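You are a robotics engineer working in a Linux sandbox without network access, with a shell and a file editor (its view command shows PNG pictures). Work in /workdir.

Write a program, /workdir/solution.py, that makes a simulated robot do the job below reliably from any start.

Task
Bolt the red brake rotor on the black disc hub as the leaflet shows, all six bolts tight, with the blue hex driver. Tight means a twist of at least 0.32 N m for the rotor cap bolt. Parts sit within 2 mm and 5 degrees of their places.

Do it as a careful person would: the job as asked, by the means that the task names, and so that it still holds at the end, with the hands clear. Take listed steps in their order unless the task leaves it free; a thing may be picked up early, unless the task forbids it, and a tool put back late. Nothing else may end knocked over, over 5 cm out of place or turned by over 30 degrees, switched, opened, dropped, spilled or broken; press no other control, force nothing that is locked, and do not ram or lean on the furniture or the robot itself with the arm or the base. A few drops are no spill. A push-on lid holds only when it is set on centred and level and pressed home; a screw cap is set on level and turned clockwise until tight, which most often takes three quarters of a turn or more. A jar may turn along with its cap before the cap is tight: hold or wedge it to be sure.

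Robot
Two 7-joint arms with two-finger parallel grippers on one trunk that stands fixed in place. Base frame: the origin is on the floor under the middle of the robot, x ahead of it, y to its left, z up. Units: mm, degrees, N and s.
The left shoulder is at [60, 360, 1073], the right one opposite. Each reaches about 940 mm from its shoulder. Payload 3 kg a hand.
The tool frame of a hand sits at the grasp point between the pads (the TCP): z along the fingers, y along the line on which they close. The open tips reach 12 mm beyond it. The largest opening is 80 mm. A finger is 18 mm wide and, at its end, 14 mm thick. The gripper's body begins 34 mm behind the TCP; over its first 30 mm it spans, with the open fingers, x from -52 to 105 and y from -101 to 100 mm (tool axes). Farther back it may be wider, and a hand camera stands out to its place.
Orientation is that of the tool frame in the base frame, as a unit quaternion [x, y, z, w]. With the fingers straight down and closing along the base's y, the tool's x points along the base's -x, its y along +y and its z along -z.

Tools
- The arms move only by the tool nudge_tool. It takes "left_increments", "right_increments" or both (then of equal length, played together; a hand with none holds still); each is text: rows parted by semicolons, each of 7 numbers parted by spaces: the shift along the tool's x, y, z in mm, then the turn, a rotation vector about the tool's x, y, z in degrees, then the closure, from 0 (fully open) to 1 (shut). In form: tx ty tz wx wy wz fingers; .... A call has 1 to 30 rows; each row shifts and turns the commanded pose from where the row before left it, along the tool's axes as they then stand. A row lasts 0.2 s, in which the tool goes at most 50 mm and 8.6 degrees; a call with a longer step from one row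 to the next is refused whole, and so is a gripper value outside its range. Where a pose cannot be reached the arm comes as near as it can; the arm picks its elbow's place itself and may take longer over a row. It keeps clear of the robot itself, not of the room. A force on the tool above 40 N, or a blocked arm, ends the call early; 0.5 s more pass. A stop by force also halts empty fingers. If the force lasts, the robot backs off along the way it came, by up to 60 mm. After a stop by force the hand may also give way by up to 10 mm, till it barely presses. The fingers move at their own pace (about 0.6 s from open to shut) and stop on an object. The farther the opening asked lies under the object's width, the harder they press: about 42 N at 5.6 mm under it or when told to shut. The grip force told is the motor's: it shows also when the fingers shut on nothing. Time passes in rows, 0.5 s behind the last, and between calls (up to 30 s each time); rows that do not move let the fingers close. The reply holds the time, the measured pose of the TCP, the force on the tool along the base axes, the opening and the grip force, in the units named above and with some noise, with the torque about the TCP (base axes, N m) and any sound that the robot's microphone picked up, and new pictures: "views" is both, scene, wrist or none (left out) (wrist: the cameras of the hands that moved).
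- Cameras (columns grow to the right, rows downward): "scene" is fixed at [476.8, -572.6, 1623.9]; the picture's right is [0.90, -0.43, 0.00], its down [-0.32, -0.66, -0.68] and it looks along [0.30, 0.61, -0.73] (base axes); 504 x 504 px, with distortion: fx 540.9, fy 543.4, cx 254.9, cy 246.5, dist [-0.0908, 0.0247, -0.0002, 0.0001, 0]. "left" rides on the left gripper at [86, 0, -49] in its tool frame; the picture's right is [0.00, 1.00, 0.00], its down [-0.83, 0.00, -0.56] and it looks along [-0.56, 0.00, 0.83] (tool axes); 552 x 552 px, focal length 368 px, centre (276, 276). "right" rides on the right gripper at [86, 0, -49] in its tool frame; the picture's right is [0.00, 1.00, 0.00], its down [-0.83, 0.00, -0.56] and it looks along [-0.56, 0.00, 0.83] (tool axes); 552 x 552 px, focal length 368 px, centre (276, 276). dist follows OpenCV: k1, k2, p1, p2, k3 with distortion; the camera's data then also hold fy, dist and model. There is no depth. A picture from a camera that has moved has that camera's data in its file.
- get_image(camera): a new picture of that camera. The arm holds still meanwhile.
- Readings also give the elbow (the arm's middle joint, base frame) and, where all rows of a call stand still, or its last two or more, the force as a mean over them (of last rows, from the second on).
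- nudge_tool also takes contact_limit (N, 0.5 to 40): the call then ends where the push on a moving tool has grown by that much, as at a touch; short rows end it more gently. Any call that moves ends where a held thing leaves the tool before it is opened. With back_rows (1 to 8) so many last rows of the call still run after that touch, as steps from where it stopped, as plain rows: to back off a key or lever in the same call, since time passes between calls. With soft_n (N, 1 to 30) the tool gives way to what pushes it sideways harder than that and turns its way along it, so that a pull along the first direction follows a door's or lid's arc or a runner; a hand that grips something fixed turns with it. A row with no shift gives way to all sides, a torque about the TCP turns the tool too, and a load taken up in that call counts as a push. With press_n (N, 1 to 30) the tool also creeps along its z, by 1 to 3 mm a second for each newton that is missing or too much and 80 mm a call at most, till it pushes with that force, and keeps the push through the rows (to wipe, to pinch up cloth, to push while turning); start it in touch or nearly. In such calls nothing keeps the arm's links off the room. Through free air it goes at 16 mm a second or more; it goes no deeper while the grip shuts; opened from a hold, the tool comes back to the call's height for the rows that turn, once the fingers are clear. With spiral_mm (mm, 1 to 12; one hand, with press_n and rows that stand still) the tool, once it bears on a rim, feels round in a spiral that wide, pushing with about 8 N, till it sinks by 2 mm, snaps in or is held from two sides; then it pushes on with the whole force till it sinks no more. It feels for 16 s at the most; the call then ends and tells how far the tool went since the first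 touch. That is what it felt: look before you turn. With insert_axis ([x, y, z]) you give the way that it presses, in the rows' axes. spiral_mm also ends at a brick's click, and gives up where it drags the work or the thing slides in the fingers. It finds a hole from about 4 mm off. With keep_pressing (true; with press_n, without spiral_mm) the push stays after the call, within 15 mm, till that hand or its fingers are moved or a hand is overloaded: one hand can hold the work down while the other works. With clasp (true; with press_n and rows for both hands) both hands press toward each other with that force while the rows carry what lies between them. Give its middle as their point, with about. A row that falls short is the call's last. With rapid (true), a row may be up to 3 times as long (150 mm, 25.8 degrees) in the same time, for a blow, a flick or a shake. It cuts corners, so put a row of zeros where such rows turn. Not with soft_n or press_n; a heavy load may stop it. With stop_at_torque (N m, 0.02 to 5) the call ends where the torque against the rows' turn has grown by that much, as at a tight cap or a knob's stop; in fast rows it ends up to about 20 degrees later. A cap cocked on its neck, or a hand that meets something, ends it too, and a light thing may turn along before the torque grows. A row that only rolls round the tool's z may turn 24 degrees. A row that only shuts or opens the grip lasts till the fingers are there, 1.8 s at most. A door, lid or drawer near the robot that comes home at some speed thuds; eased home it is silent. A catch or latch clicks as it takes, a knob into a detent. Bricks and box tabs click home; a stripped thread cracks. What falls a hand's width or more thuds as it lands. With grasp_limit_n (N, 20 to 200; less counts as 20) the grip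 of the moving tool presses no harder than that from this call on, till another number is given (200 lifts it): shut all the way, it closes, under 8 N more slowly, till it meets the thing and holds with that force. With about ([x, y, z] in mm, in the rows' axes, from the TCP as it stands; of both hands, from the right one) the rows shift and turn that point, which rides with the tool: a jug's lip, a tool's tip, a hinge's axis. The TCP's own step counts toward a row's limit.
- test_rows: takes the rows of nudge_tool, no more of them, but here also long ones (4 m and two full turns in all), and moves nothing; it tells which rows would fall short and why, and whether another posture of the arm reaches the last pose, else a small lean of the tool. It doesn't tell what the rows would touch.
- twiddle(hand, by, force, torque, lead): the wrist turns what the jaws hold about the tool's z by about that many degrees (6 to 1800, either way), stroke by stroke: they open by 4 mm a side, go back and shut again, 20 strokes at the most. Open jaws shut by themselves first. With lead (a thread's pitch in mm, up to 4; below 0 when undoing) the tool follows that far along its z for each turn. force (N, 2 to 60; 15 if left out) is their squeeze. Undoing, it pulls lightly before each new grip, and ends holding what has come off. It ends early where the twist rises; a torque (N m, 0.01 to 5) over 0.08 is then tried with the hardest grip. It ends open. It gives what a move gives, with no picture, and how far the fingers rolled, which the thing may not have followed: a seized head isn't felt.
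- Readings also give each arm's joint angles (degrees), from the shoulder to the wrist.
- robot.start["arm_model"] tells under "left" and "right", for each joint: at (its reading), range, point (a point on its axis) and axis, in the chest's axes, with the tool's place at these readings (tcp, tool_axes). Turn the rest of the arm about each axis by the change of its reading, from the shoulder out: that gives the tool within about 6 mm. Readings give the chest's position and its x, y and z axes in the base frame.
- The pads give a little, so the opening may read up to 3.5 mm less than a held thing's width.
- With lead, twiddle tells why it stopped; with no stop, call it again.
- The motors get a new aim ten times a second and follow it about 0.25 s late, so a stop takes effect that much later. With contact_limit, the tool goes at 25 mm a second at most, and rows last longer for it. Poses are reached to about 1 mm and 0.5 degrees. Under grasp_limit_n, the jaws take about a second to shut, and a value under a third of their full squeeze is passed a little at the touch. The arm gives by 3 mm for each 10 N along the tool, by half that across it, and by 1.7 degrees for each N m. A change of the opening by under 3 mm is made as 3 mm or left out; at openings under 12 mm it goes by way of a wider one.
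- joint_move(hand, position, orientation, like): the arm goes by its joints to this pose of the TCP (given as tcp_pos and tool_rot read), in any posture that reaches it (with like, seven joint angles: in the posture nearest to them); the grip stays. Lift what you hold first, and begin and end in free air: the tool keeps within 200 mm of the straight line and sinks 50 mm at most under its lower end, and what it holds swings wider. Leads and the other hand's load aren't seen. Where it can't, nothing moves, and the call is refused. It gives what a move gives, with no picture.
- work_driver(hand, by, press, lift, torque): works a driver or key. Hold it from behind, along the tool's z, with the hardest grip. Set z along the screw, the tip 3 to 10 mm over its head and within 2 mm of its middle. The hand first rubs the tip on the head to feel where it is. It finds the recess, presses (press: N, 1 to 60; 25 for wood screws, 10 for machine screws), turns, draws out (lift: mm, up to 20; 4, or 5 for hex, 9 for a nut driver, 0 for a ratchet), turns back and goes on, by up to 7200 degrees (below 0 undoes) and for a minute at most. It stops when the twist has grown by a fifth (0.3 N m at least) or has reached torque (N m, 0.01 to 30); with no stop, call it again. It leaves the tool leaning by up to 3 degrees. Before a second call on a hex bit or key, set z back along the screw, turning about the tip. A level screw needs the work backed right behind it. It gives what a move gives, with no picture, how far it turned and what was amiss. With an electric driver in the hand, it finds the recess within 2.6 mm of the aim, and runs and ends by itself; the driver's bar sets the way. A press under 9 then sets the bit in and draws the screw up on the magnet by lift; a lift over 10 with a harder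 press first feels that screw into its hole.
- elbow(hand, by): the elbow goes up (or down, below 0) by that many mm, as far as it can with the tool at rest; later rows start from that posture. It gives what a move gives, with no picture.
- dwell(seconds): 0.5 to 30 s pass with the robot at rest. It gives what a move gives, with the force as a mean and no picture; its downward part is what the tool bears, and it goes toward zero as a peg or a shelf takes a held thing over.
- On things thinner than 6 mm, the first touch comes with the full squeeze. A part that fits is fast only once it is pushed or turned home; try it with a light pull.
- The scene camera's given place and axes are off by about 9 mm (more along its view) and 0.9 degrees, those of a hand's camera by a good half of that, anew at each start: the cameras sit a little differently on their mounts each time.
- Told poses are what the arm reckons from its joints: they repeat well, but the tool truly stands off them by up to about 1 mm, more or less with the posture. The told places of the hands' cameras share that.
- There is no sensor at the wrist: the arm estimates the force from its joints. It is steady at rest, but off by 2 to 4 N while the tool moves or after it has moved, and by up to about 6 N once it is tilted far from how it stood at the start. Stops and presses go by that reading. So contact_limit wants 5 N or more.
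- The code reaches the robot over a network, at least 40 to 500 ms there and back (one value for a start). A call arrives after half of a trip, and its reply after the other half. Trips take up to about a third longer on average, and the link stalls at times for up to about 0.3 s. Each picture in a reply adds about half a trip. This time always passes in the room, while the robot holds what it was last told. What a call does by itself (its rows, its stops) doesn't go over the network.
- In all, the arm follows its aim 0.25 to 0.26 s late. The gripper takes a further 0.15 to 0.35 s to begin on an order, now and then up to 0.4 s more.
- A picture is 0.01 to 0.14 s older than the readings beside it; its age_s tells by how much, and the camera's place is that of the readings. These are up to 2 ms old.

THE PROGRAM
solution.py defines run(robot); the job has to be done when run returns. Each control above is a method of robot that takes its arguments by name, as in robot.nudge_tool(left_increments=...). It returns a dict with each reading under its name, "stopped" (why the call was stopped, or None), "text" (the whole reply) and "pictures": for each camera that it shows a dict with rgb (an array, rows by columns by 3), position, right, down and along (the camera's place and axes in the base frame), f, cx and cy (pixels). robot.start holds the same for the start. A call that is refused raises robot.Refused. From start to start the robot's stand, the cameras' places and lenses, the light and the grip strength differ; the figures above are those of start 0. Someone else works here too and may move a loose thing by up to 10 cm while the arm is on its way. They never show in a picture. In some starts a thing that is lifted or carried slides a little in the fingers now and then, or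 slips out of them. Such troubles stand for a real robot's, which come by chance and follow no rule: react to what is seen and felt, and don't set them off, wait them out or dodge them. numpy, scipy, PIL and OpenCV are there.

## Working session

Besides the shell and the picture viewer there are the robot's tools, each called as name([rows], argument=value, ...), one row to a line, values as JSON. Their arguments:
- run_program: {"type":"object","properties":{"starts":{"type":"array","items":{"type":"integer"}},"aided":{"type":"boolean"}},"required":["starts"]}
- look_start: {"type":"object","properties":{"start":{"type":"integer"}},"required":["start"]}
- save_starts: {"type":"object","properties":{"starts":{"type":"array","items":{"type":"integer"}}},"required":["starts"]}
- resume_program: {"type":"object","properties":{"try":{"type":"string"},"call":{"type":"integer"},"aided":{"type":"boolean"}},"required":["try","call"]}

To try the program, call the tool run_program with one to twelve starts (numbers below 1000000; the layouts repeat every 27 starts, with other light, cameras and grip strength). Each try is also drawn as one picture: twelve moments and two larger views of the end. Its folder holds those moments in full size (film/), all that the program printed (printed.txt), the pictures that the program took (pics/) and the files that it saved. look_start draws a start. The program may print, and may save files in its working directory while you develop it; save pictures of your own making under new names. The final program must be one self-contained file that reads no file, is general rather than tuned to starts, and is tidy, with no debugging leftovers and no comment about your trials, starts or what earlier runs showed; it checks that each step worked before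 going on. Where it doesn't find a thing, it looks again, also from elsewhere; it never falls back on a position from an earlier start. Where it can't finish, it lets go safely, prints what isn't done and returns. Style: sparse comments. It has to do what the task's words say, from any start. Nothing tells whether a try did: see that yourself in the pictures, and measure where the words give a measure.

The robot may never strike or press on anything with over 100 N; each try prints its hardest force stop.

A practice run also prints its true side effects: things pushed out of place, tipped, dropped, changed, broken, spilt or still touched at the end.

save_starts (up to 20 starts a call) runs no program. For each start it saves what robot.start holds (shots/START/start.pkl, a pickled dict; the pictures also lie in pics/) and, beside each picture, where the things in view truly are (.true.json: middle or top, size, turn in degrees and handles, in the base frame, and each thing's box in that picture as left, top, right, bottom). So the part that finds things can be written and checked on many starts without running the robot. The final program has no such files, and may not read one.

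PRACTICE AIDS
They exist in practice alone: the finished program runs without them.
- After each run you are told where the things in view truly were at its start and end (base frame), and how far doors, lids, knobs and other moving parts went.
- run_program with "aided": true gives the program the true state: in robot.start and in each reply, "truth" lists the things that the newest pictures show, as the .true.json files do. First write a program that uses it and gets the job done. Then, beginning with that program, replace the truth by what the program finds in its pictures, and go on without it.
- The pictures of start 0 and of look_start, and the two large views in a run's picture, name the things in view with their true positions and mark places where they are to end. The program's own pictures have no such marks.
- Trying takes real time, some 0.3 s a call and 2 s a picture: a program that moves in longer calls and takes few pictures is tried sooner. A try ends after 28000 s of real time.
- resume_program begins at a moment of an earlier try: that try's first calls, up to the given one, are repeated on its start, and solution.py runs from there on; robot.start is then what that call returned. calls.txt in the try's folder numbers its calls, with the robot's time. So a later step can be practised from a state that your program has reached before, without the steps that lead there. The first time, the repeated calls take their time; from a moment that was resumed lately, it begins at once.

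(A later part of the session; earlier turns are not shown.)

```bash
cd /workdir; cat dev/e_job.py
```

```text
# ---------------------------------------------------------------- the job

SHAPES = {
    'hub': np.vstack([circle(5, vec(z=15)), circle(9.5, vec(z=10)), circle(16, vec(z=4)), circle(29, vec(z=-18))]),
    'rotor': np.vstack([circle(r, n=r) for r in (80, 65, 50, 35)]),
    'rack': box((-7, 7), np.linspace(-82, 82, 15), [2]),
    'driver': np.vstack([box(np.arange(-39, 40, 6), (-8, 8), (9.5,)), box((-16, 0, 16), (-16, 0, 16), (-74,))])}
PLATE = [((-57, 57), (-62, 62), np.inf)]
LOOKOUTS = [(vec(), -10), (vec(0, 110), -40), (vec(0, -110), 30), (vec(100), 10), (vec(-100), 0)]
DRIVING_RANGE = 754.0
RIM_GRIPS = [hand_pose(polar(71.2, a, 2), a + side) for a in range(17, 360, 60) for side in (90, -90)]
ORDER = (0, 120, 240, 180, 60, 300)
BOLT_GRIPS = ((0, -4.5), (0, 4.5), (8, 4.5), (15, 4.5))
PECKS = [vec(), vec(), vec(0, 0.6), vec(0, -0.6)]
STARTED, SOCKET, TIP_GAP = 10.0, 2.4, 0.8
WOUND_BACK = 185
PATIENCE = 6


def over_head(head, yaw, pitch, offset):
    """The fingertips end just short of a bolt head's underside; the bolt lies offset toward the camera."""
    R = hand_pose(head, yaw, pitch).R
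    depth = HEAD_HEIGHT - TIP_GAP - (9 - offset) * np.sin(np.radians(pitch))
    return Pose(head - UP * depth - R @ vec(offset, 0, FINGERTIP), R)


def seen(name, model, view, guesses, free=FLAT, reaches=(6, 4, 2.5, 2), least=0.45):
    """The model's pose in the picture, fitted from the first guess that leads to a good match, or else the best."""
    best, found = least, None
    for guess in guesses:
        pose = fit(model, [view], guess, free, reaches)
        score = match(model, [view], pose)
        if score >= best:
            best, found = score, pose
        if best > least + 0.12:
            break
    dbg('seen', name, found or pose, best if found else score, 'moved', (found or pose).p - guesses[0].p, 'tried', [g is guess for g in guesses].index(True))  #D
    if not found:
        raise Trouble(f'the {name} is not where it should be')
    return found


def around(pose):
    return [pose.moved(shift) for shift in sorted(box(*[range(-6, 7, 3)] * 2, [0]), key=level)]


def slid(view, held, droops=(0,)):
    """The poses that a held thing may have come to in the fingers, the nearest first."""
    slides = sorted(box(droops, range(-24, 25, 4), (0, 4, 8, 12, -4)), key=lambda s: np.linalg.norm(s * [3, 1, 1]))
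    return [view.tool @ Pose(vec(z=z), spin([x, y, 0])) @ held for x, y, z in slides]


class Job:
    def __init__(self, robot):
        self.left, self.right = Arm(robot, 'left'), Arm(robot, 'right')
        self.at, self.board, self.first_hole = {}, None, None
        self.surveyed = self.mounted = self.inspected = False
        self.slots, self.heights, self.tight = list(SLOTS), [], 0

    def next_step(self):
        due, started = 3 if self.tight < 3 else 6, len(self.heights)
        driving = self.surveyed and self.tight < due <= started
        if self.right.holds == 'driver':
            return self.tighten if driving else self.return_driver
        if not self.surveyed:
            return self.survey
        if not self.mounted:
            return self.mount_rotor if self.room_for_hub(self.at['hub'].p) > -5 else self.move_hub
        if driving:
            return self.take_driver
        if self.right.holds:
            return self.start_bolt
        if started + len(self.slots) < 6:
            return self.check_bolt
        if started < 6:
            return self.take_bolt
        return None if self.inspected else self.inspect

    def obstacles(self, *without):
        return np.vstack([pose(SHAPES[name]) for name, pose in self.at.items() if name not in without])

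    # ------------------------------------------------------------ finding

    def seek(self, name, arm, centre, find, measure):
        """Looks round centre from one side after another, until a close look bears out what was found."""
        for shift, roll in LOOKOUTS:
            guess = find([arm.look_at(centre + shift, 380, roll)], centre + shift)
            pose = guess and measure(guess)
            if pose:
                self.at[name] = pose
                dbg(name, pose)  #D
                return pose
        raise Trouble(f'the {name} was not found')

    def calibrated(self, arm, model, views, guess):
        before = arm.mount.copy()
        pose = fit(model, views, guess, reaches=(8, 5, 3, 2), calibrate=True)
        dbg('cal', arm.mount, [match(model, [v], pose) for v in views])  #D
        if match(model, views, pose) > 0.5:
            return pose
        arm.mount[:] = before

    def locate_rotor(self, arm, centre, heights, distance, turns):
        def measure(guess):
            views = [arm.look_at(guess.p, distance, *turn) for turn in turns]
            guess = find_rotor(views[:1], guess.p, 40, guess.p[2] + np.arange(-20, 21, 10))
            return guess and self.calibrated(arm, ROTOR, views, guess)

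        return self.seek('rotor', arm, centre, lambda views, at: find_rotor(views, at, 200, heights), measure)

    def locate_rack(self, centre):
        def measure(guess):
            views = [self.right.look_at(guess.p, 240, *turn) for turn in ((0, 15), (-50,), (60,))]
            return self.calibrated(self.right, RACK, views, fit(RACK, views[:1], guess, FLAT, (10, 6)))

        heights = [self.board + RACK_HEIGHT]
        return self.seek('rack', self.right, centre, lambda views, at: find_rack(views, at, 220, heights), measure)

    def locate_driver(self, centre):
        def measure(guess):
            views = [self.right.look_at(guess.p, 180, roll) for roll in (70, 10)]
            pose = fit(HANDLE, views, guess, reaches=(10, 6, 3, 2))
            dbg('handle', match(HANDLE, views, pose))  #D
            return pose if match(HANDLE, views, pose) > 0.5 else None

        heights = [self.board - TIP[2]]
        return self.seek('driver', self.right, centre, lambda views, at: find_driver(views, at, 200, heights), measure)

    def measure_hub(self, arm, guess):
        views = [arm.look_at(guess.p, 170, roll, 8) for roll in (-30, 30)]
        pose = fit_hub(views, guess)
        dbg('hub', pose, match(HUB_HOLES, views, pose), match(HUB_BODY, views, pose))  #D
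        return pose if match(HUB_HOLES, views, pose) > 0.45 else None

    def locate_hub(self, arm, centre):
        z = self.board + HUB_HEIGHT
        return self.seek('hub', arm, vec(centre[0], centre[1], z - 40),
                         lambda views, at: find_hub(views, at, 130, z), lambda guess: self.measure_hub(arm, guess))

    def locate_assembly(self):
        hub = self.at['hub']
        rotor = self.locate_rotor(self.right, hub.p, [hub.p[2] + 2], 190, ((10, 15), (-60,), (90,), (170,)))
        self.at['rotor'] = upright(rotor.p, hub.yaw + wrap(rotor.yaw - hub.yaw, 60))
        self.at['hub'] = self.at['rotor'].moved(-2 * UP)

    def hub_is_covered(self):
        return 'hub' in self.at and np.linalg.norm(self.at['rotor'].p - self.at['hub'].p) < 40

    def survey(self):
        for arm in (self.left, self.right):
            if arm.holds != 'bolt':
                arm.let_go()
            arm.park()
        if self.mounted:
            self.locate_assembly()
        else:
            heights = np.arange(800, 881, 16) if self.board is None else self.board + np.arange(0, 140, 15)
            rotor = self.locate_rotor(self.left, vec(720, 180, 840), heights, 235, ((0, 12), (-50,), (50,)))
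            self.board = self.board or rotor.p[2] - PEG_HEIGHT
            self.left.floor = self.right.floor = self.board + HUB_HEIGHT + 50
            self.left.park()
        rack = self.locate_rack(vec(700, -170, self.board))
        self.locate_driver(vec(rack.p[0] + 80, rack.p[1], self.board + 80))
        if not self.hub_is_covered():
            self.locate_hub(self.right, self.at['hub'].p if 'hub' in self.at else (rotor.p + rack.p) / 2 + vec(30))
        self.surveyed = True

    # ------------------------------------------------------------ the hub

    def room_for_plate(self, p):
        yaw = self.at['rack'].yaw
        return gap(PLATE, upright(p, yaw + wrap(self.at['hub'].yaw + 30 - yaw, 60)).inverse()(self.obstacles('hub')))

    def room_for_hub(self, p):
        """The least margin of the hub at p: to the driver's upright reach, the other things and the board's edge."""
        rack = self.at['rack']
        return min(DRIVING_RANGE - level(p - self.right.shoulder), self.room_for_plate(p) - 5,
                   min(level(p - rack(slot)) for slot in SLOTS) - 128, level(p - self.at['driver'].p) - 125,
                   rack.inverse()(p)[0] + 42)

    def move_hub(self):
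        hub = self.at['hub']
        places = [p for p in hub.p + box(np.arange(-240, 121, 3), np.arange(-150, 151, 3), [0])
                  if DRIVING_RANGE - 50 < level(p - self.right.shoulder) < DRIVING_RANGE]
        place = max(places, key=lambda p: min(self.room_for_hub(p), 10) - 0.01 * level(p - hub.p))
        dbg('place', place, self.room_for_hub(place))  #D
        if self.room_for_hub(place) < -2:
            raise Trouble('there is no room for the hub within reach')
        corners = [hub.p + (place - hub.p) * share for share in (0.5, vec(1, 0), vec(0, 1))]
        corner = max(corners, key=lambda corner: min(self.room_for_plate(p) for end in (hub.p, place)
                                                     for p in np.linspace(corner, end, 6, endpoint=False)))
        self.carry_hub(hub, [corner, place])

    def carry_hub(self, hub, stations):
        """The hub is too heavy to pinch, so it hangs by its flange on the heels of the pads."""
        arm, others = self.right, self.obstacles('hub')

        def hook(yaw):
            R = hand_pose(hub.p, yaw, 40).R
            return Pose(hub.p + polar(-13.5, yaw, UNDER_FLANGE - 2.5) - R @ PAD_HEEL, R)

        yaw = max((arm.yaw_at(hub.p, roll) for roll in (0, -20, 20, -40, 40)),
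                  key=lambda yaw: min(hand_clearance(hook(yaw), others), 15, arm.spare(hook(yaw).moved(UP * 30))))
        ahead = polar(1, yaw)
        arm.open(80)
        arm.travel(hook(yaw) @ Pose(vec(z=-45)), hold=2)
        hub = seen('hub', FLANGES, arm.look(), [hub], (0, 1), least=0.34)
        grip = hook(yaw)
        if arm.touch(grip, 3, 8):
            raise Trouble('the fingers met the hub')
        arm.settle(grip)
        try:
            arm.open(38)
            unloaded, grip = arm.force[2], grip.moved(3 * ahead)
            arm.go(grip.moved(UP * 2), grip.moved(UP * 28), mm=2, hold=3)
            dbg('borne', unloaded - arm.force[2], arm.width)  #D
            if arm.width > 40 or unloaded - arm.force[2] < 10:
                raise Trouble('the hub does not hang on the fingers')
            for station in stations:
                if arm.touch(grip.moved(station - hub.p + 25 * ahead + UP * 28), 5, 9, slack=6):
                    raise Trouble('the hub met something')
        finally:
            self.set_hub_down(Pose([*arm.aim.p[:2], grip.p[2]], grip.R), ahead)
        self.at['hub'] = hub.moved(stations[-1] - hub.p)

    def set_hub_down(self, grip, ahead):
        """The hub hangs aslant and lands on its far edge; the hand comes back with it as it rights itself."""
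        arm = self.right
        free = grip.moved(-28 * ahead - UP)
        if arm.pose.p[2] > grip.p[2] + 8:
            arm.go(grip.moved(UP * 22), grip.moved(UP * 8 - 24 * ahead), mm=1.5)
        arm.settle(free)
        for _ in range(3):
            if arm.pose.p[2] > free.p[2] + 1.5:
                arm.correct()
                arm.go(free, hold=2)
        arm.open(80)
        if arm.touch(free @ Pose(vec(z=-45)), 4, 7):
            raise Trouble('the fingers do not come free of the hub')

    # ------------------------------------------------------------ the rotor

    def take_rotor(self, seat):
        """Takes the rotor by its brake track, between two spokes; gives its pose in the hand."""
        arm, rotor, others = self.left, self.at['rotor'], self.obstacles('rotor')

        def merit(grip):
            tools = [rotor @ grip, seat @ grip, Pose([*rotor(grip.p)[:2], arm.floor], rotor.R @ grip.R)]
            if not all(map(arm.reaches, tools)):
                return -np.inf
            return min(min(hand_clearance(t, others) for t in tools), 20) - 0.02 * level(tools[0].p - arm.shoulder)

        grip = max(RIM_GRIPS, key=merit)
        dbg('grip', grip, merit(grip))  #D
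        arm.open(28)
        arm.travel((rotor @ grip).moved(UP * 30), hold=2)
        rotor = seen('rotor', ROTOR, arm.look(), around(rotor))
        if arm.touch(rotor @ grip, 4, 8):
            raise Trouble('the fingers met the rotor')
        arm.shut('rotor')
        arm.go(arm.aim.moved(UP * 20), mm=4)
        return grip.inverse()

    def mount_rotor(self):
        arm, hub = self.left, self.at['hub']
        self.right.park()
        if not self.hub_is_covered():
            hub = self.at['hub'] = self.measure_hub(arm, hub) or self.locate_hub(arm, hub.p)
        if self.room_for_hub(hub.p) < -8:
            raise Trouble('the hub stands badly for the work')
        yaw = self.at['rotor'].yaw
        seat = upright(hub.p + 2 * UP, yaw + wrap(hub.yaw - yaw, 60))
        held = self.take_rotor(seat)
        arm.travel((seat @ held.inverse()).moved(UP * 30), mm=25, degrees=5, hold=2)
        for height in (6, 4.5):
            view = arm.look()
            held = view.tool.inverse() @ seen('rotor', ROTOR, view, slid(view, held, (0, -5, 5)), FREE)
            arm.go((seat @ held.inverse()).moved(UP * height), mm=3, hold=2, contact_limit=7)
        arm.touch((seat @ held.inverse()).moved(-UP * 4), 0.6, 6)
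        rest = arm.pose(held.p)[2] - seat.p[2]
        dbg('set', rest, arm.pose @ held)  #D
        if not -2.4 < rest < 3.5:
            raise Trouble('the rotor does not come to rest on the hub')
        arm.open(27)
        arm.go(arm.aim.moved(UP * 25), mm=5)
        views = [arm.look_at(hub.p, 190, roll, 5) for roll in (-30, 30)]
        rotor, cap = fit(ROTOR, views, seat, FREE), fit(CAP, views, hub, (0, 1))
        dbg('mounted', rotor, match(ROTOR, views, rotor), cap, match(CAP, views, cap), hub)  #D
        if match(ROTOR, views, rotor) < 0.45 or np.linalg.norm(rotor.p - cap.p - 2 * UP) > 1.2 or rotor.tilt > 1.5:
            raise Trouble('the rotor is not seated')
        self.at['rotor'], self.mounted = rotor, True
        self.first_hole = min(HOLES, key=lambda a: abs(wrap(hub.yaw + a - self.at['rack'].yaw + 90)))
        arm.park()
        self.locate_assembly()

    # ------------------------------------------------------------ the bolts

    def hole(self, number, height=0.0):
        """A point over one of the holes, that high above the rotor."""
        return self.at['rotor'](polar(HOLE_RADIUS, self.first_hole + ORDER[number], height))

    def see_rotor(self, view):
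        self.at['rotor'] = seen('rotor', ROTOR, view, [self.at['rotor']], LEVEL, least=0.4)

    def see_rack(self, view):
        model = RACK + [head_at(slot + UP * HEAD_HEIGHT) for slot in self.slots]
        self.at['rack'] = seen('rack', model, view, around(self.at['rack']), least=0.4)

    def plan_bolt(self, head, neighbours):
        """How to take this bolt and how to hold it over its hole, clear of everything else."""
        arm, others, hole = self.right, self.obstacles(), self.hole(len(self.heights), STARTED)
        inward = bearing(self.at['rotor'].p - hole)
        for pitch, offset in BOLT_GRIPS:
            places = [over_head(hole, inward + 180 * (offset > 0) + turn, pitch, offset) for turn in (0, 10, -10)]
            place = next(filter(arm.reaches, places), None)
            picks = [over_head(head, self.at['rack'].yaw + yaw, pitch, offset) for yaw in range(0, 360, 10)
                     if abs(wrap(yaw - 90, 180)) > 15]
            rooms = {p: min(hand_clearance(p.moved(UP * z), others) for z in (0, 15)) for p in picks
                     if arm.reaches(p) and finger_clearance(p, 13.5, neighbours) > 1.9}
            if place and max(rooms.values(), default=0) > 8:
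                dbg('plan', pitch, offset, max(rooms.values()))  #D
                return max(rooms, key=lambda p: min(rooms[p], 25) - abs(arm.split(p) - arm.split(place))[6] / 60), place
        raise Trouble('there is no room for the hand at the rack')

    def take_bolt(self):
        arm, rack = self.right, self.at['rack']
        slot, *others = sorted(self.slots, key=lambda slot: -level(rack(slot) - self.at['hub'].p))
        head = rack(slot) + UP * HEAD_HEIGHT
        neighbours = np.reshape([rack(circle(4, other + UP * 3)) for other in others], (-1, 3))
        pick, self.place = self.plan_bolt(head, neighbours)
        arm.open(13.5)
        arm.travel(pick.moved(UP * 16), hold=2)
        view = arm.look()
        self.see_rack(view)
        bolt = seen('bolt', HEAD, view, [Pose(self.at['rack'](slot) + UP * HEAD_HEIGHT)], (0, 1), (4, 2))
        pick = pick.moved(bolt.p - head)
        arm.go(pick.moved(UP * 3), mm=4)
        if not arm.touch(pick.moved(-UP * 4.5), 0.7) or abs(arm.pose.p[2] - pick.p[2] + TIP_GAP) > 2:
            raise Trouble('the rack was not felt where it was seen')
        dbg('felt', arm.pose.p - pick.p)  #D
        bolt.p[2] += arm.pose.p[2] - pick.p[2] + TIP_GAP
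        arm.go(Pose([*arm.aim.p[:2], arm.pose.p[2] + TIP_GAP], arm.aim.R))
        arm.shut('bolt')
        self.bolt = Pose(arm.pose.inverse()(bolt.p) * [1, 0, 1], self.place.R.T)
        arm.go(arm.aim.moved(UP * 13), mm=3)
        self.taken, self.slots = slot, others

    def lower_bolt(self, R, mouth, see, depth):
        """Feels the held bolt into the hole at mouth() and lets go of it there; tells whether it went in."""
        arm = self.right
        arm.travel(Pose(mouth() + UP * (BOLT_LENGTH + 4) - R @ self.bolt.p, R), mm=30, hold=2)
        for miss in PECKS:
            view = arm.look()
            see(view)
            view.hide((view.tool @ self.bolt)(cylinder(3.5, -HEAD_HEIGHT, 0)))
            shanks = [view.tool @ self.bolt.moved(vec(x)) for x in (0, 2, -2, 4)]
            self.bolt = view.tool.inverse() @ seen('bolt', SHANK, view, shanks, (0, 1), (5, 3, 2), 0.2)
            goal = Pose(mouth() + UP * BOLT_LENGTH + R @ (miss - self.bolt.p), R)
            arm.settle(goal.moved(UP * 1.5))
            arm.touch(goal.moved(-UP * (depth + 4)), 0.6)
            low = arm.pose
            dbg('depth', goal.p[2] - low.p[2], low.p - goal.p, self.bolt)  #D
            if goal.p[2] - low.p[2] > depth - 1 or self.thread_holds():
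                arm.open(13.5)
                arm.go(low.moved(UP * 22), mm=4)
                return True
            arm.go(goal.moved(UP * 3), mm=2, hold=2)
        return False

    def thread_holds(self):
        arm, low = self.right, self.right.pose
        arm.go(low.moved(UP * 3), mm=1.5, hold=2)
        dbg('rise', arm.pose.p[2] - low.p[2])  #D
        if arm.pose.p[2] - low.p[2] > 1.5:
            return False
        arm.go(low)
        return True

    def start_bolt(self):
        if not self.lower_bolt(self.place.R, lambda: self.hole(len(self.heights)), self.see_rotor, 2):
            self.return_bolt()
            raise Trouble('the bolt does not enter its hole')

    def return_bolt(self):
        if self.lower_bolt(self.right.source.R, lambda: self.at['rack'](self.taken), self.see_rack, 5):
            self.slots.append(self.taken)

    def check_bolt(self):
        arm, number = self.right, len(self.heights)
        above = Pose(self.hole(number, STARTED + 22) - self.place.R @ self.bolt.p, self.place.R)
        (arm.go if level(arm.aim.p - above.p) < 5 else arm.travel)(above, hold=2)
        view = arm.look()
        self.see_rotor(view)
        head = self.hole(number, STARTED)
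        if level(seen('bolt', HEAD, view, [Pose(head)], (0, 1), (4, 2)).p - head) > 1.5:
            raise Trouble('the bolt does not stand in its hole')
        self.heights.append(STARTED)

    # ------------------------------------------------------------ the driver

    def see_driver(self, view):
        """Finds the driver in the hand: its handle, its tip, and from both its lean."""
        for _ in range(3):
            handle = seen('driver', HANDLE, view, slid(view, self.handle), (0, 1, 2))
            tips = [fit(SHAFT, [view], handle @ Pose(TIP + vec(x)), (0, 1), (4, 2)) for x in (0, shaft_end(view, handle))]
            poses = [handle.moved(0, np.degrees(np.cross(unit(tip.p - handle.p), handle.R[:, 2]))) for tip in tips]
            kept, swung = (match(HANDLE, [view], fit(HANDLE, [view], pose, (0, 1, 2))) for pose in poses)
            self.handle = view.tool.inverse() @ poses[int(swung > kept + 0.06)]
        self.tip = self.handle(TIP)
        dbg('driver', self.handle, self.tip)  #D

    def take_driver(self):
        arm, driver, others = self.right, self.at['driver'], self.obstacles('driver')
        grips = [arm.leaned(hand_pose(driver.p, driver.yaw + turn), driver(TIP)) for turn in (0, 180)]
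        grip = max(filter(arm.can_roll, grips), key=lambda g: min(hand_clearance(g, others), 20) + arm.split(g)[6] / 200)
        arm.open(40)
        arm.travel(arm.leaned(grip.moved(UP * 40), grip.p), hold=2)
        self.at['driver'] = seen('driver', HANDLE, arm.look(), around(driver))
        grip = self.at['driver'] @ driver.inverse() @ grip
        if arm.touch(grip, 5, 8):
            raise Trouble('the fingers met the driver')
        arm.shut('driver')
        self.handle, tip = Pose(vec(), DOWN), self.at['driver'](TIP)
        self.tip, self.block = self.handle(TIP), upright(tip + UP * BLOCK_HEIGHT, self.at['rack'].yaw)
        arm.go(*(arm.leaned(grip.moved(UP * z), tip + UP * z) for z in (20, 40, 64)), mm=6, hold=2)
        self.see_driver(arm.look())

    def over_screw(self, point):
        """The hand, wound back for a stroke, with the tip at this point."""
        arm = self.right
        R = hand_pose(point, arm.yaw_at(point, WOUND_BACK)).R
        return arm.leaned(Pose(point - R @ self.tip + UP * 4, R), point).moved(-UP * 4)

    def torque_up(self, slack_width):
        """Turns on in small steps until the handle prises the fingers apart or the twist is high."""
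        arm = self.right
        rest = arm.twist
        for _ in range(10):
            if not arm.can_roll(arm.aim @ Pose(vec(), rot('z', 3.5))):
                break
            arm.roll(3.5, self.tip, 4, after=3)
            if arm.width > slack_width + 0.25 or arm.twist - rest > 0.75:
                return True
        return False

    def draw_bit(self, unwind):
        """A bit under twist sticks in its socket: unwind it first, and pull no harder than a touch."""
        arm = self.right
        for turn in (unwind, 4, -8, 12):
            arm.roll(-turn, self.tip, 6, after=1)
            if not arm.touch(arm.pose.moved(UP * 8), 2, 7):
                return
        raise Trouble('the bit sticks in the bolt')

    def tighten(self):
        arm, number, sunk = self.right, self.tight, False
        arm.travel(self.over_screw(self.hole(number, self.heights[number] + 16)), mm=30)
        arm.go(self.over_screw(self.hole(number, self.heights[number] + 3)), mm=4, hold=2, contact_limit=8)
        for _ in range(16):
            before = self.heights[number]
            if not sunk:
                view = arm.look()
                self.see_rotor(view)
                self.see_driver(view)
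                if self.handle.p[2] > 5 or self.handle.tilt > 2.5:
                    raise Trouble('the driver has slid in the fingers')
                slack_width = arm.width
            goal = self.over_screw(self.hole(number, before + 2.5))
            arm.aim.p[2] = arm.pose.p[2]
            arm.settle(goal)
            angle, step, torque = (300, 20, 0.6) if before > HEAD_HEIGHT + 1.5 else (240, 9, 0.35)
            stopped = arm.roll(angle, self.tip, step, before=[0] * 3, press_n=6, stop_at_torque=torque)
            height = arm.pose(self.tip)[2] + SOCKET - self.hole(number)[2]
            dbg('stroke', before, height, stopped)  #D
            if stopped and abs(height - HEAD_HEIGHT) < 2.3 and self.torque_up(slack_width):
                self.tight, self.heights[number] = number + 1, HEAD_HEIGHT
                return self.draw_bit(11)
            sunk = 0.15 < before - height < 3.2
            if sunk:
                self.heights[number] = height
            if stopped:
                self.draw_bit(4)
            arm.roll(arm.split(arm.aim)[6] - arm.split(goal)[6], self.tip, 24, before=[0 if stopped else -10.5, 0])
        raise Trouble('the driver does not take the bolt')

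    def return_driver(self):
        arm = self.right
        R = upright(vec(), arm.split(arm.source)[6]).R

        def at(depth):
            tip = self.block.p - UP * depth
            return arm.leaned(Pose(tip, R) @ Pose(-TIP) @ self.handle.inverse(), tip)

        arm.travel(at(-26), mm=30, hold=2)
        view = arm.look()
        self.see_driver(view)
        mouth = seen('block', BLOCK, view, around(self.block))
        for miss in [vec(), *circle(1.2, n=4)]:
            self.block = mouth.moved(miss)
            arm.settle(at(-3))
            if not arm.touch(at(6), 1):
                break
            arm.go(at(-3))
        else:
            raise Trouble('the driver does not enter its block')
        arm.go(at(20), at(BLOCK_HEIGHT - 3), mm=4, contact_limit=8)
        arm.touch(at(BLOCK_HEIGHT + 3), 1)
        dbg('stowed', arm.pose(self.tip) - self.block.p)  #D
        arm.open(40)
        arm.go(arm.leaned(arm.aim.moved(UP * 35), arm.aim.p), mm=8)

    # ------------------------------------------------------------ the end

    def inspect(self):
        views = [self.right.look_at(self.at['rotor'].p, 150, roll) for roll in (-30, 60, 150)]
        self.at['rotor'] = fit(ROTOR, views, self.at['rotor'])
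        for number in range(6):
            heads = [fit(HEAD, views, Pose(self.hole(number, z)), (0, 1, 2), (4, 2)) for z in (HEAD_HEIGHT, STARTED)]
            head = max(heads, key=lambda head: match(HEAD, views, head))
            self.heights[number] = head.p[2] - self.hole(number)[2]
            dbg('head', number, head.p - self.hole(number), match(HEAD, views, head))  #D
            if match(HEAD, views, head) < 0.3 or self.heights[number] > HEAD_HEIGHT + 1.2:
                self.tight = min(self.tight, number)
        if self.tight < 6:
            raise Trouble('a bolt is not down on the rotor')
        self.inspected = True

    def finish(self):
        left, right = self.left, self.right
        put_back = {'bolt': [self.return_bolt], 'driver': [self.return_driver]}.get(right.holds, [])
        for action in (left.let_go, left.park, *put_back, right.let_go, right.park):
            try:
                action()
            except (Trouble, right.robot.Refused) as trouble:
                print(f'{action.__name__}: {trouble}')
        if self.inspected:
            print('Done: the rotor is on the hub and its six bolts are tight.')
        elif self.mounted:
            print(f'Not done: {len(self.heights)} of the 6 bolts are in and {self.tight} are tight.')
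        else:
            print('Not done: the rotor is not on the hub and no bolt is in.')


def run(robot):
    job, troubles = Job(robot), 0
    while troubles < PATIENCE and (step := job.next_step()):
        try:
            step()
            mark(job, step.__name__)  #D
        except (Trouble, robot.Refused) as trouble:
            print(f'{step.__name__}: {trouble}')
            troubles += 1
            job.surveyed = False
            for arm in (job.left, job.right):
                arm.aim = arm.pose
            failed(job, trouble)  #D
    job.finish()
```

```bash
cd /workdir; cat dev/z_debug.py; cat resume.sh; cat dev/dep.sh; cat dev/off.py
```

```text
# ---------------------------------------------------------------- development only
import pickle, sys, time, traceback
np.set_printoptions(suppress=True, precision=2, linewidth=220)
LOG, STATE = [], {'calls': 0, 'time': 0.0, 'seen': set(), 'out': open('trace.txt', 'w')}
Pose.__repr__ = lambda s: '<%.2f %.2f %.2f y%.2f t%.2f>' % (*s.p, s.yaw, s.tilt)


def dbg(*items):
    def show(v):
        return '%.2f' % v if isinstance(v, float) else '[%s]' % ' '.join(map(show, v)) if isinstance(v, (list, tuple)) else str(v)
    print('%4d %6.1f' % (STATE['calls'], STATE['time']), *map(show, items), file=STATE['out'], flush=True)


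class Spy:
    def __init__(self, robot):
        self.robot, self.start, self.Refused = robot, robot.start, robot.Refused

    def __getattr__(self, name):
        def call(**kw):
            reply = getattr(self.robot, name)(**kw)
            STATE['calls'] += 1
            STATE['time'] = reply.get('time', STATE['time'])
            STATE['reply'] = reply
            if name == 'get_image':
                STATE['picture'] = reply['pictures'][kw['camera']]
                STATE['truth'] = reply.get('truth', [])
            return reply
        return call


_send, _look = Arm.send, Arm.look


def send(self, rows, **options):
    try:
        return _send(self, rows, **options)
    finally:
        r, s = STATE['reply'], self.side
        dbg('   ', s[0], sys._getframe(1).f_code.co_name, len(rows), self.pose, 'e', self.pose.p - self.aim.p, 'f', r[s + '_ft_force'], 'tw', float(self.twist), 'w', self.width, 'g', r[s + '_grasp_force'],
            (r['stopped'] or '')[:100], 'OUT OF REACH' * ('out of reach' in r['text']), *[l for l in r['text'].split('\n') if 'sound' in l or 'first touch' in l])


def look(self):
    aim = self.aim
    view = _look(self)
    dbg('    look', len(LOG), 'e', view.tool.p - aim.p, Rotation.from_matrix(view.tool.R @ aim.R.T).as_rotvec(degrees=True), 'bias', self.bias)
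    LOG.append(dict(side=self.side, mount=self.mount.copy(), width=self.width, truth=STATE['truth'], where=sys._getframe(1).f_code.co_name))
    pickle.dump(dict(LOG[-1], picture=STATE['picture']), open('v%03d.pkl' % (len(LOG) - 1), 'wb'))
    for t in STATE['truth']:
        key = str((t['name'], t['centre'], t['yaw'], t['tilt']))
        if key not in STATE['seen'] and any(w in t['name'] for w in ('brake rotor', 'hub', 'hex', 'bolt')) and t['centre'][2] != 825:
            STATE['seen'].add(key)
            dbg('        TRUE', t['name'], t['centre'], t['yaw'], t['tilt'], t['foot_top_z'])
    return view


Arm.send, Arm.look = send, look


def failed(job, trouble):
    dbg('##### TROUBLE', trouble)
    print('at call', STATE['calls'], STATE['time'])
    mark(job, 'trouble')
    for camera in ('scene', 'right'):
        for t in job.right.robot.get_image(camera=camera).get('truth', []):
            dbg('        NOW', t['name'], t['centre'], t['yaw'], t['tilt'], t['foot_top_z']) if any(w in t['name'] for w in ('red brake', 'hub', 'hex', 'bolt')) and t['centre'][2] != 825 else 0


def mark(job, name):
    dbg('=====', name)
    def plain(v):
        return ('Pose', v.p, v.R) if isinstance(v, Pose) else {k: plain(x) for k, x in v.items()} if isinstance(v, dict) else v
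    state = {k: plain(v) for k, v in vars(job).items() if not isinstance(v, Arm)}
    for arm in (job.left, job.right):
        state[arm.side] = {k: plain(v) for k, v in vars(arm).items() if k != 'robot'}
    pickle.dump((STATE['calls'], state), open('state_%04d_%s.pkl' % (STATE['calls'], name), 'wb'))


def restored(robot, state):
    def rich(v):
        return Pose(*v[1:]) if isinstance(v, tuple) and v and isinstance(v[0], str) and v[0] == 'Pose' else {k: rich(x) for k, x in v.items()} if isinstance(v, dict) else v
    STATE['calls'], state = state
    job = _Job.__new__(_Job)
    for side in ('left', 'right'):
        arm = Arm.__new__(Arm)
        vars(arm).update(rich(state.pop(side)), robot=robot)
        setattr(job, side, arm)
    vars(job).update(rich(state))
    return job


_run, _Job = run, Job


def run(robot):
    _run(Spy(robot))
#!/bin/bash
# resume.sh STATE_FILE [python lines file]: builds a solution that goes on from that state
cd /workdir
python3 - "$1" <<'PY' > /tmp/resume.py
import sys, base64
print("import base64\n_state = pickle.loads(base64.b64decode(%r))\nJob = lambda robot: restored(robot, _state)" % base64.b64encode(open(sys.argv[1], 'rb').read()))
PY
./build.sh /tmp/resume.py $2
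#!/bin/bash
for d in runs/$1_start*; do echo "== $d"; grep -E "depth|rise|#####| plan " $d/trace.txt | sed 's/\[ /[/' | awk '{ if ($3=="depth") {x=$0; sub(/.*</,"",x); split(x,a," "); printf "%s d=%s x=%s | ", $1, $4, a[1]} else if ($3=="rise") printf "r=%s | ", $4; else if ($3=="plan") printf "\n  [%s %s] ", $4,$5; else printf "\n%s", substr($0,1,100) }'; echo; done
import glob, pickle, sys, re
exec(''.join(open(f'/workdir/dev/{n}.py').read() for n in ('a_head', 'b_vis', 'c_parts', 'd_arm', 'e_job')))
np.set_printoptions(suppress=True, precision=2, linewidth=220)
Pose.__repr__ = lambda s: '<%.2f %.2f %.2f y%.2f t%.2f>' % (*s.p, s.yaw, s.tilt)
def looks(pattern, where=None):
    for f in sorted(glob.glob(f'/workdir/runs/{pattern}/v*.pkl')):
        d = pickle.load(open(f, 'rb'))
        if where is None or d['where'] == where:
            v = View(d['picture'], d['mount'], d['width']); v.file, v.truth, v.side = f, d['truth'], d['side']
            yield v
def after(v, word):
    n = int(v.file[-7:-4]); lines = open(v.file[:-8] + 'trace.txt').read().split('\n')
    i = next(k for k, l in enumerate(lines) if f' look {n} ' in l)
    for l in lines[i + 1:]:
        if ' look ' in l: return
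        if l[12:].startswith(word): return l[12:]
def pose_of(text):
    x, y, z, yaw = map(float, re.search(r'<(\S+) (\S+) (\S+) y(\S+) ', text).groups())
    return upright(vec(x, y, z), yaw)
def draw(v, parts, scale=3, crop=None):
    im = cv2.resize(v.rgb.astype(np.uint8), None, fx=scale, fy=scale, interpolation=cv2.INTER_CUBIC)
    for model, pose in parts:
        e = find_edges(v, model, pose, 2)
        for uv in v.project(pose(e[:, :3])):
            cv2.circle(im, tuple(np.round((uv + .5) * scale - .5).astype(int)), 1, (0, 255, 0), -1)
    if crop is not None:
        c = (v.project(crop[0]) * scale).astype(int); h = crop[1] * scale
        im = cv2.copyMakeBorder(im, h, h, h, h, cv2.BORDER_CONSTANT)[max(c[1], 0):max(c[1], 0) + 2 * h, max(c[0], 0):max(c[0], 0) + 2 * h]
    return im
def sheet(ims, cols=4, name='/workdir/v/a.png'):
    h, w = max(i.shape[0] for i in ims), max(i.shape[1] for i in ims)
    out = np.zeros((h * -(-len(ims) // cols), w * cols, 3), np.uint8)
    for k, i in enumerate(ims):
        out[k // cols * h:k // cols * h + i.shape[0], k % cols * w:k % cols * w + i.shape[1]] = i
    cv2.imwrite(name, out[..., ::-1])
```

```bash
cd /workdir; cp -r dev dev_033; dev/dep.sh 033
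```

```text
== runs/033_start123

  61  103.1 ##### TROUBLE the hub stands badly for the work
  [0 -4.50] 164 d=2.06 x=-3.87 | 
  [0 4.50] 183 d=-2.10 x=5.15 | r=2.60 | 191 d=-0.11 x=5.21 | r=3.20 | 198 d=-3.43 x=7.85 | r=2.40 | 205 d=-3.05 x=7.80 | r=3.00 | 
 208  326.5 ##### TROUBLE the bolt is not in the fingers
 240  375.5 ##### TROUBLE the bolt is not where it should be
 272  426.0 ##### TROUBLE the bolt is not where it should be
 304  474.8 ##### TROUBLE the bolt is not where it should be
 336  523.8 ##### TROUBLE the bolt is not where it should be
== runs/033_start124

  [0 -4.50] 103 d=2.35 x=-3.64 | 
  [0 -4.50] 125 d=1.86 x=-3.29 | 
  [0 -4.50] 146 d=2.29 x=-3.31 | 
  [0 4.50] 318 d=2.55 x=4.90 | 
  [0 -4.50] 339 d=1.69 x=-3.87 | 
  [8 4.50] 
 351  750.7 ##### TROUBLE the right hand was stopped in row 1 (right hand): the force on the tool pa
  [8 4.50] 396 d=1.34 x=4.00 | 
== runs/033_start125

  [0 -4.50] 85 d=1.77 x=-4.46 | 
  [0 -4.50] 107 d=1.92 x=-3.88 | 
  [0 -4.50] 129 d=2.36 x=-3.94 | 
  [0 4.50] 298 d=1.34 x=4.72 | 
  [0 -4.50] 318 d=2.25 x=-4.75 | 
  [0 -4.50] 339 d=2.34 x=-4.67 | 
== runs/033_start126

  [0 -4.50] 101 d=2.20 x=-4.79 | 
  [0 -4.50] 121 d=1.97 x=-5.81 | 
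  [0 -4.50] 141 d=2.14 x=-4.07 | 
  [0 4.50] 341 d=2.18 x=4.24 | 
  [0 -4.50] 
 356  726.3 ##### TROUBLE the bolt is not in the fingers
 388  781.5 ##### TROUBLE the bolt is not where it should be
 420  837.2 ##### TROUBLE the bolt is not where it should be
 452  893.0 ##### TROUBLE the bolt is not where it should be
 484  948.6 ##### TROUBLE the bolt is not where it should be
 516 1004.3 ##### TROUBLE the bolt is not where it should be
== runs/033_start127

  [0 -4.50] 86 d=2.24 x=-4.83 | 
  [0 -4.50] 107 d=2.01 x=-3.64 | 
  [0 -4.50] 126 d=-1.79 x=-2.63 | r=3.10 | 131 d=-1.79 x=-2.64 | r=3.50 | 139 d=0.13 x=-2.64 | r=3.10 | 144 d=-2.70 x=-0.56 | r=3.00 | 152 d=-2.46 x=-0.57 | r=2.50 | 157 d=-2.21 x=-0.73 | r=2.40 | 163 d=-2.26 x=-0.74 | r=2.80 | 170 d=-2.24 x=-0.75 | r=2.60 | 
 172  271.8 ##### TROUBLE the bolt does not enter its hole207 d=-2.83 x=-0.15 | r=2.40 | 213 d=-2.81 x=-0.16 | r=3.00 | 220 d=-2.73 x=-0.21 | r=2.90 | 226 d=-2.89 x=-0.21 | r=2.70 | 234 d=-1.87 x=-0.45 | r=2.90 | 240 d=-1.73 x=-0.32 | r=2.40 | 247 d=-1.75 x=-0.42 | r=2.50 | 254 d=-1.96 x=-0.41 | r=2.30 | 
 256  391.0 ##### TROUBLE the bolt does not enter its hole
 261  396.0 ##### TROUBLE the bolt is not in the fingers
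 293  445.4 ##### TROUBLE the bolt is not where it should be
 325  497.0 ##### TROUBLE the bolt is not where it should be
 357  548.4 ##### TROUBLE the bolt is not where it should be
== runs/033_start128

  [0 -4.50] 102 d=1.84 x=-4.24 | 
  [0 -4.50] 124 d=1.95 x=-4.41 | 
  [0 -4.50] 144 d=2.53 x=-4.23 | 
 157  298.1 ##### TROUBLE the driver is not in the fingers
 207  384.6 ##### TROUBLE the driver was not found
 257  468.5 ##### TROUBLE the driver was not found
 307  553.8 ##### TROUBLE the driver was not found
 357  637.8 ##### TROUBLE the driver was not found
 407  721.3 ##### TROUBLE the driver was not found
== runs/033_start129

  [0 -4.50] 101 d=1.86 x=-6.22 | 
  [0 -4.50] 121 d=2.50 x=-5.51 | 
  [0 -4.50] 141 d=1.60 x=-5.88 | 
  [0 4.50] 309 d=1.76 x=3.23 | 
  [0 -4.50] 328 d=2.27 x=-5.40 | 
  [8 4.50] 349 d=1.82 x=3.30 | 
== runs/033_start130

  [0 -4.50] 83 d=1.94 x=-4.68 | 
  [0 -4.50] 103 d=2.48 x=-5.74 | 
  [0 -4.50] 125 d=2.10 x=-4.59 | 
  [0 -4.50] 283 d=1.89 x=-4.30 | 
  [0 -4.50] 304 d=1.83 x=-4.55 | 
  [0 -4.50] 323 d=2.30 x=-4.93 | 
== runs/033_start131

  [0 -4.50] 101 d=2.19 x=-3.49 | 
  [0 -4.50] 121 d=2.66 x=-3.78 | 
  [0 -4.50] 141 d=-1.08 x=-3.82 | r=2.50 | 149 d=1.95 x=-3.86 | 
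  [0 4.50] 312 d=2.24 x=4.84 | 
  [0 -4.50] 333 d=2.09 x=-4.16 | 
  [8 4.50] 354 d=2.55 x=3.87 | 
== runs/033_start132

  [0 -4.50] 103 d=0.44 x=-5.41 | r=2.90 | 108 d=-2.73 x=-3.66 | r=2.90 | 114 d=-2.33 x=-3.66 | r=2.70 | 121 d=-2.35 x=-3.81 | r=3.10 | 129 d=-2.02 x=-2.99 | r=2.70 | 136 d=-2.29 x=-3.05 | r=2.30 | 141 d=-1.95 x=-3.01 | r=2.80 | 148 d=-1.89 x=-3.03 | r=2.70 | 
 150  272.6 ##### TROUBLE the bolt does not enter its hole185 d=-2.40 x=-2.39 | r=2.20 | 191 d=-2.38 x=-2.41 | r=2.90 | 198 d=-2.13 x=-2.41 | r=3.10 | 205 d=-2.36 x=-2.45 | r=2.30 | 213 d=-1.55 x=-2.78 | r=2.60 | 218 d=-1.82 x=-2.51 | r=2.30 | 224 d=-1.80 x=-2.52 | r=2.20 | 229 d=-1.59 x=-2.56 | r=2.50 | 
 231  405.6 ##### TROUBLE the bolt does not enter its hole
 247  432.8 ##### TROUBLE the bolt is not in the fingers
 279  494.0 ##### TROUBLE the bolt is not where it should be
 311  554.2 ##### TROUBLE the bolt is not where it should be
 343  613.3 ##### TROUBLE the bolt is not where it should be
== runs/033_start133

  [0 -4.50] 100 d=3.04 x=-3.60 | 
  [0 -4.50] 122 d=2.59 x=-4.25 | 
  [0 -4.50] 144 d=2.05 x=-3.31 | 
  [0 4.50] 301 d=2.31 x=5.31 | 
  [0 -4.50] 320 d=2.16 x=-3.15 | 
  [0 -4.50] 341 d=2.14 x=-3.55 | 
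== runs/033_start134

  [0 -4.50] 101 d=2.31 x=-4.63 | 
  [0 -4.50] 121 d=2.06 x=-4.30 | 
  [0 -4.50] 142 d=1.78 x=-4.65 | 
  [0 4.50] 312 d=2.11 x=4.14 | 
  [0 -4.50] 333 d=2.17 x=-4.78 | 
  [0 -4.50] 353 d=1.97 x=-4.36 | 
```

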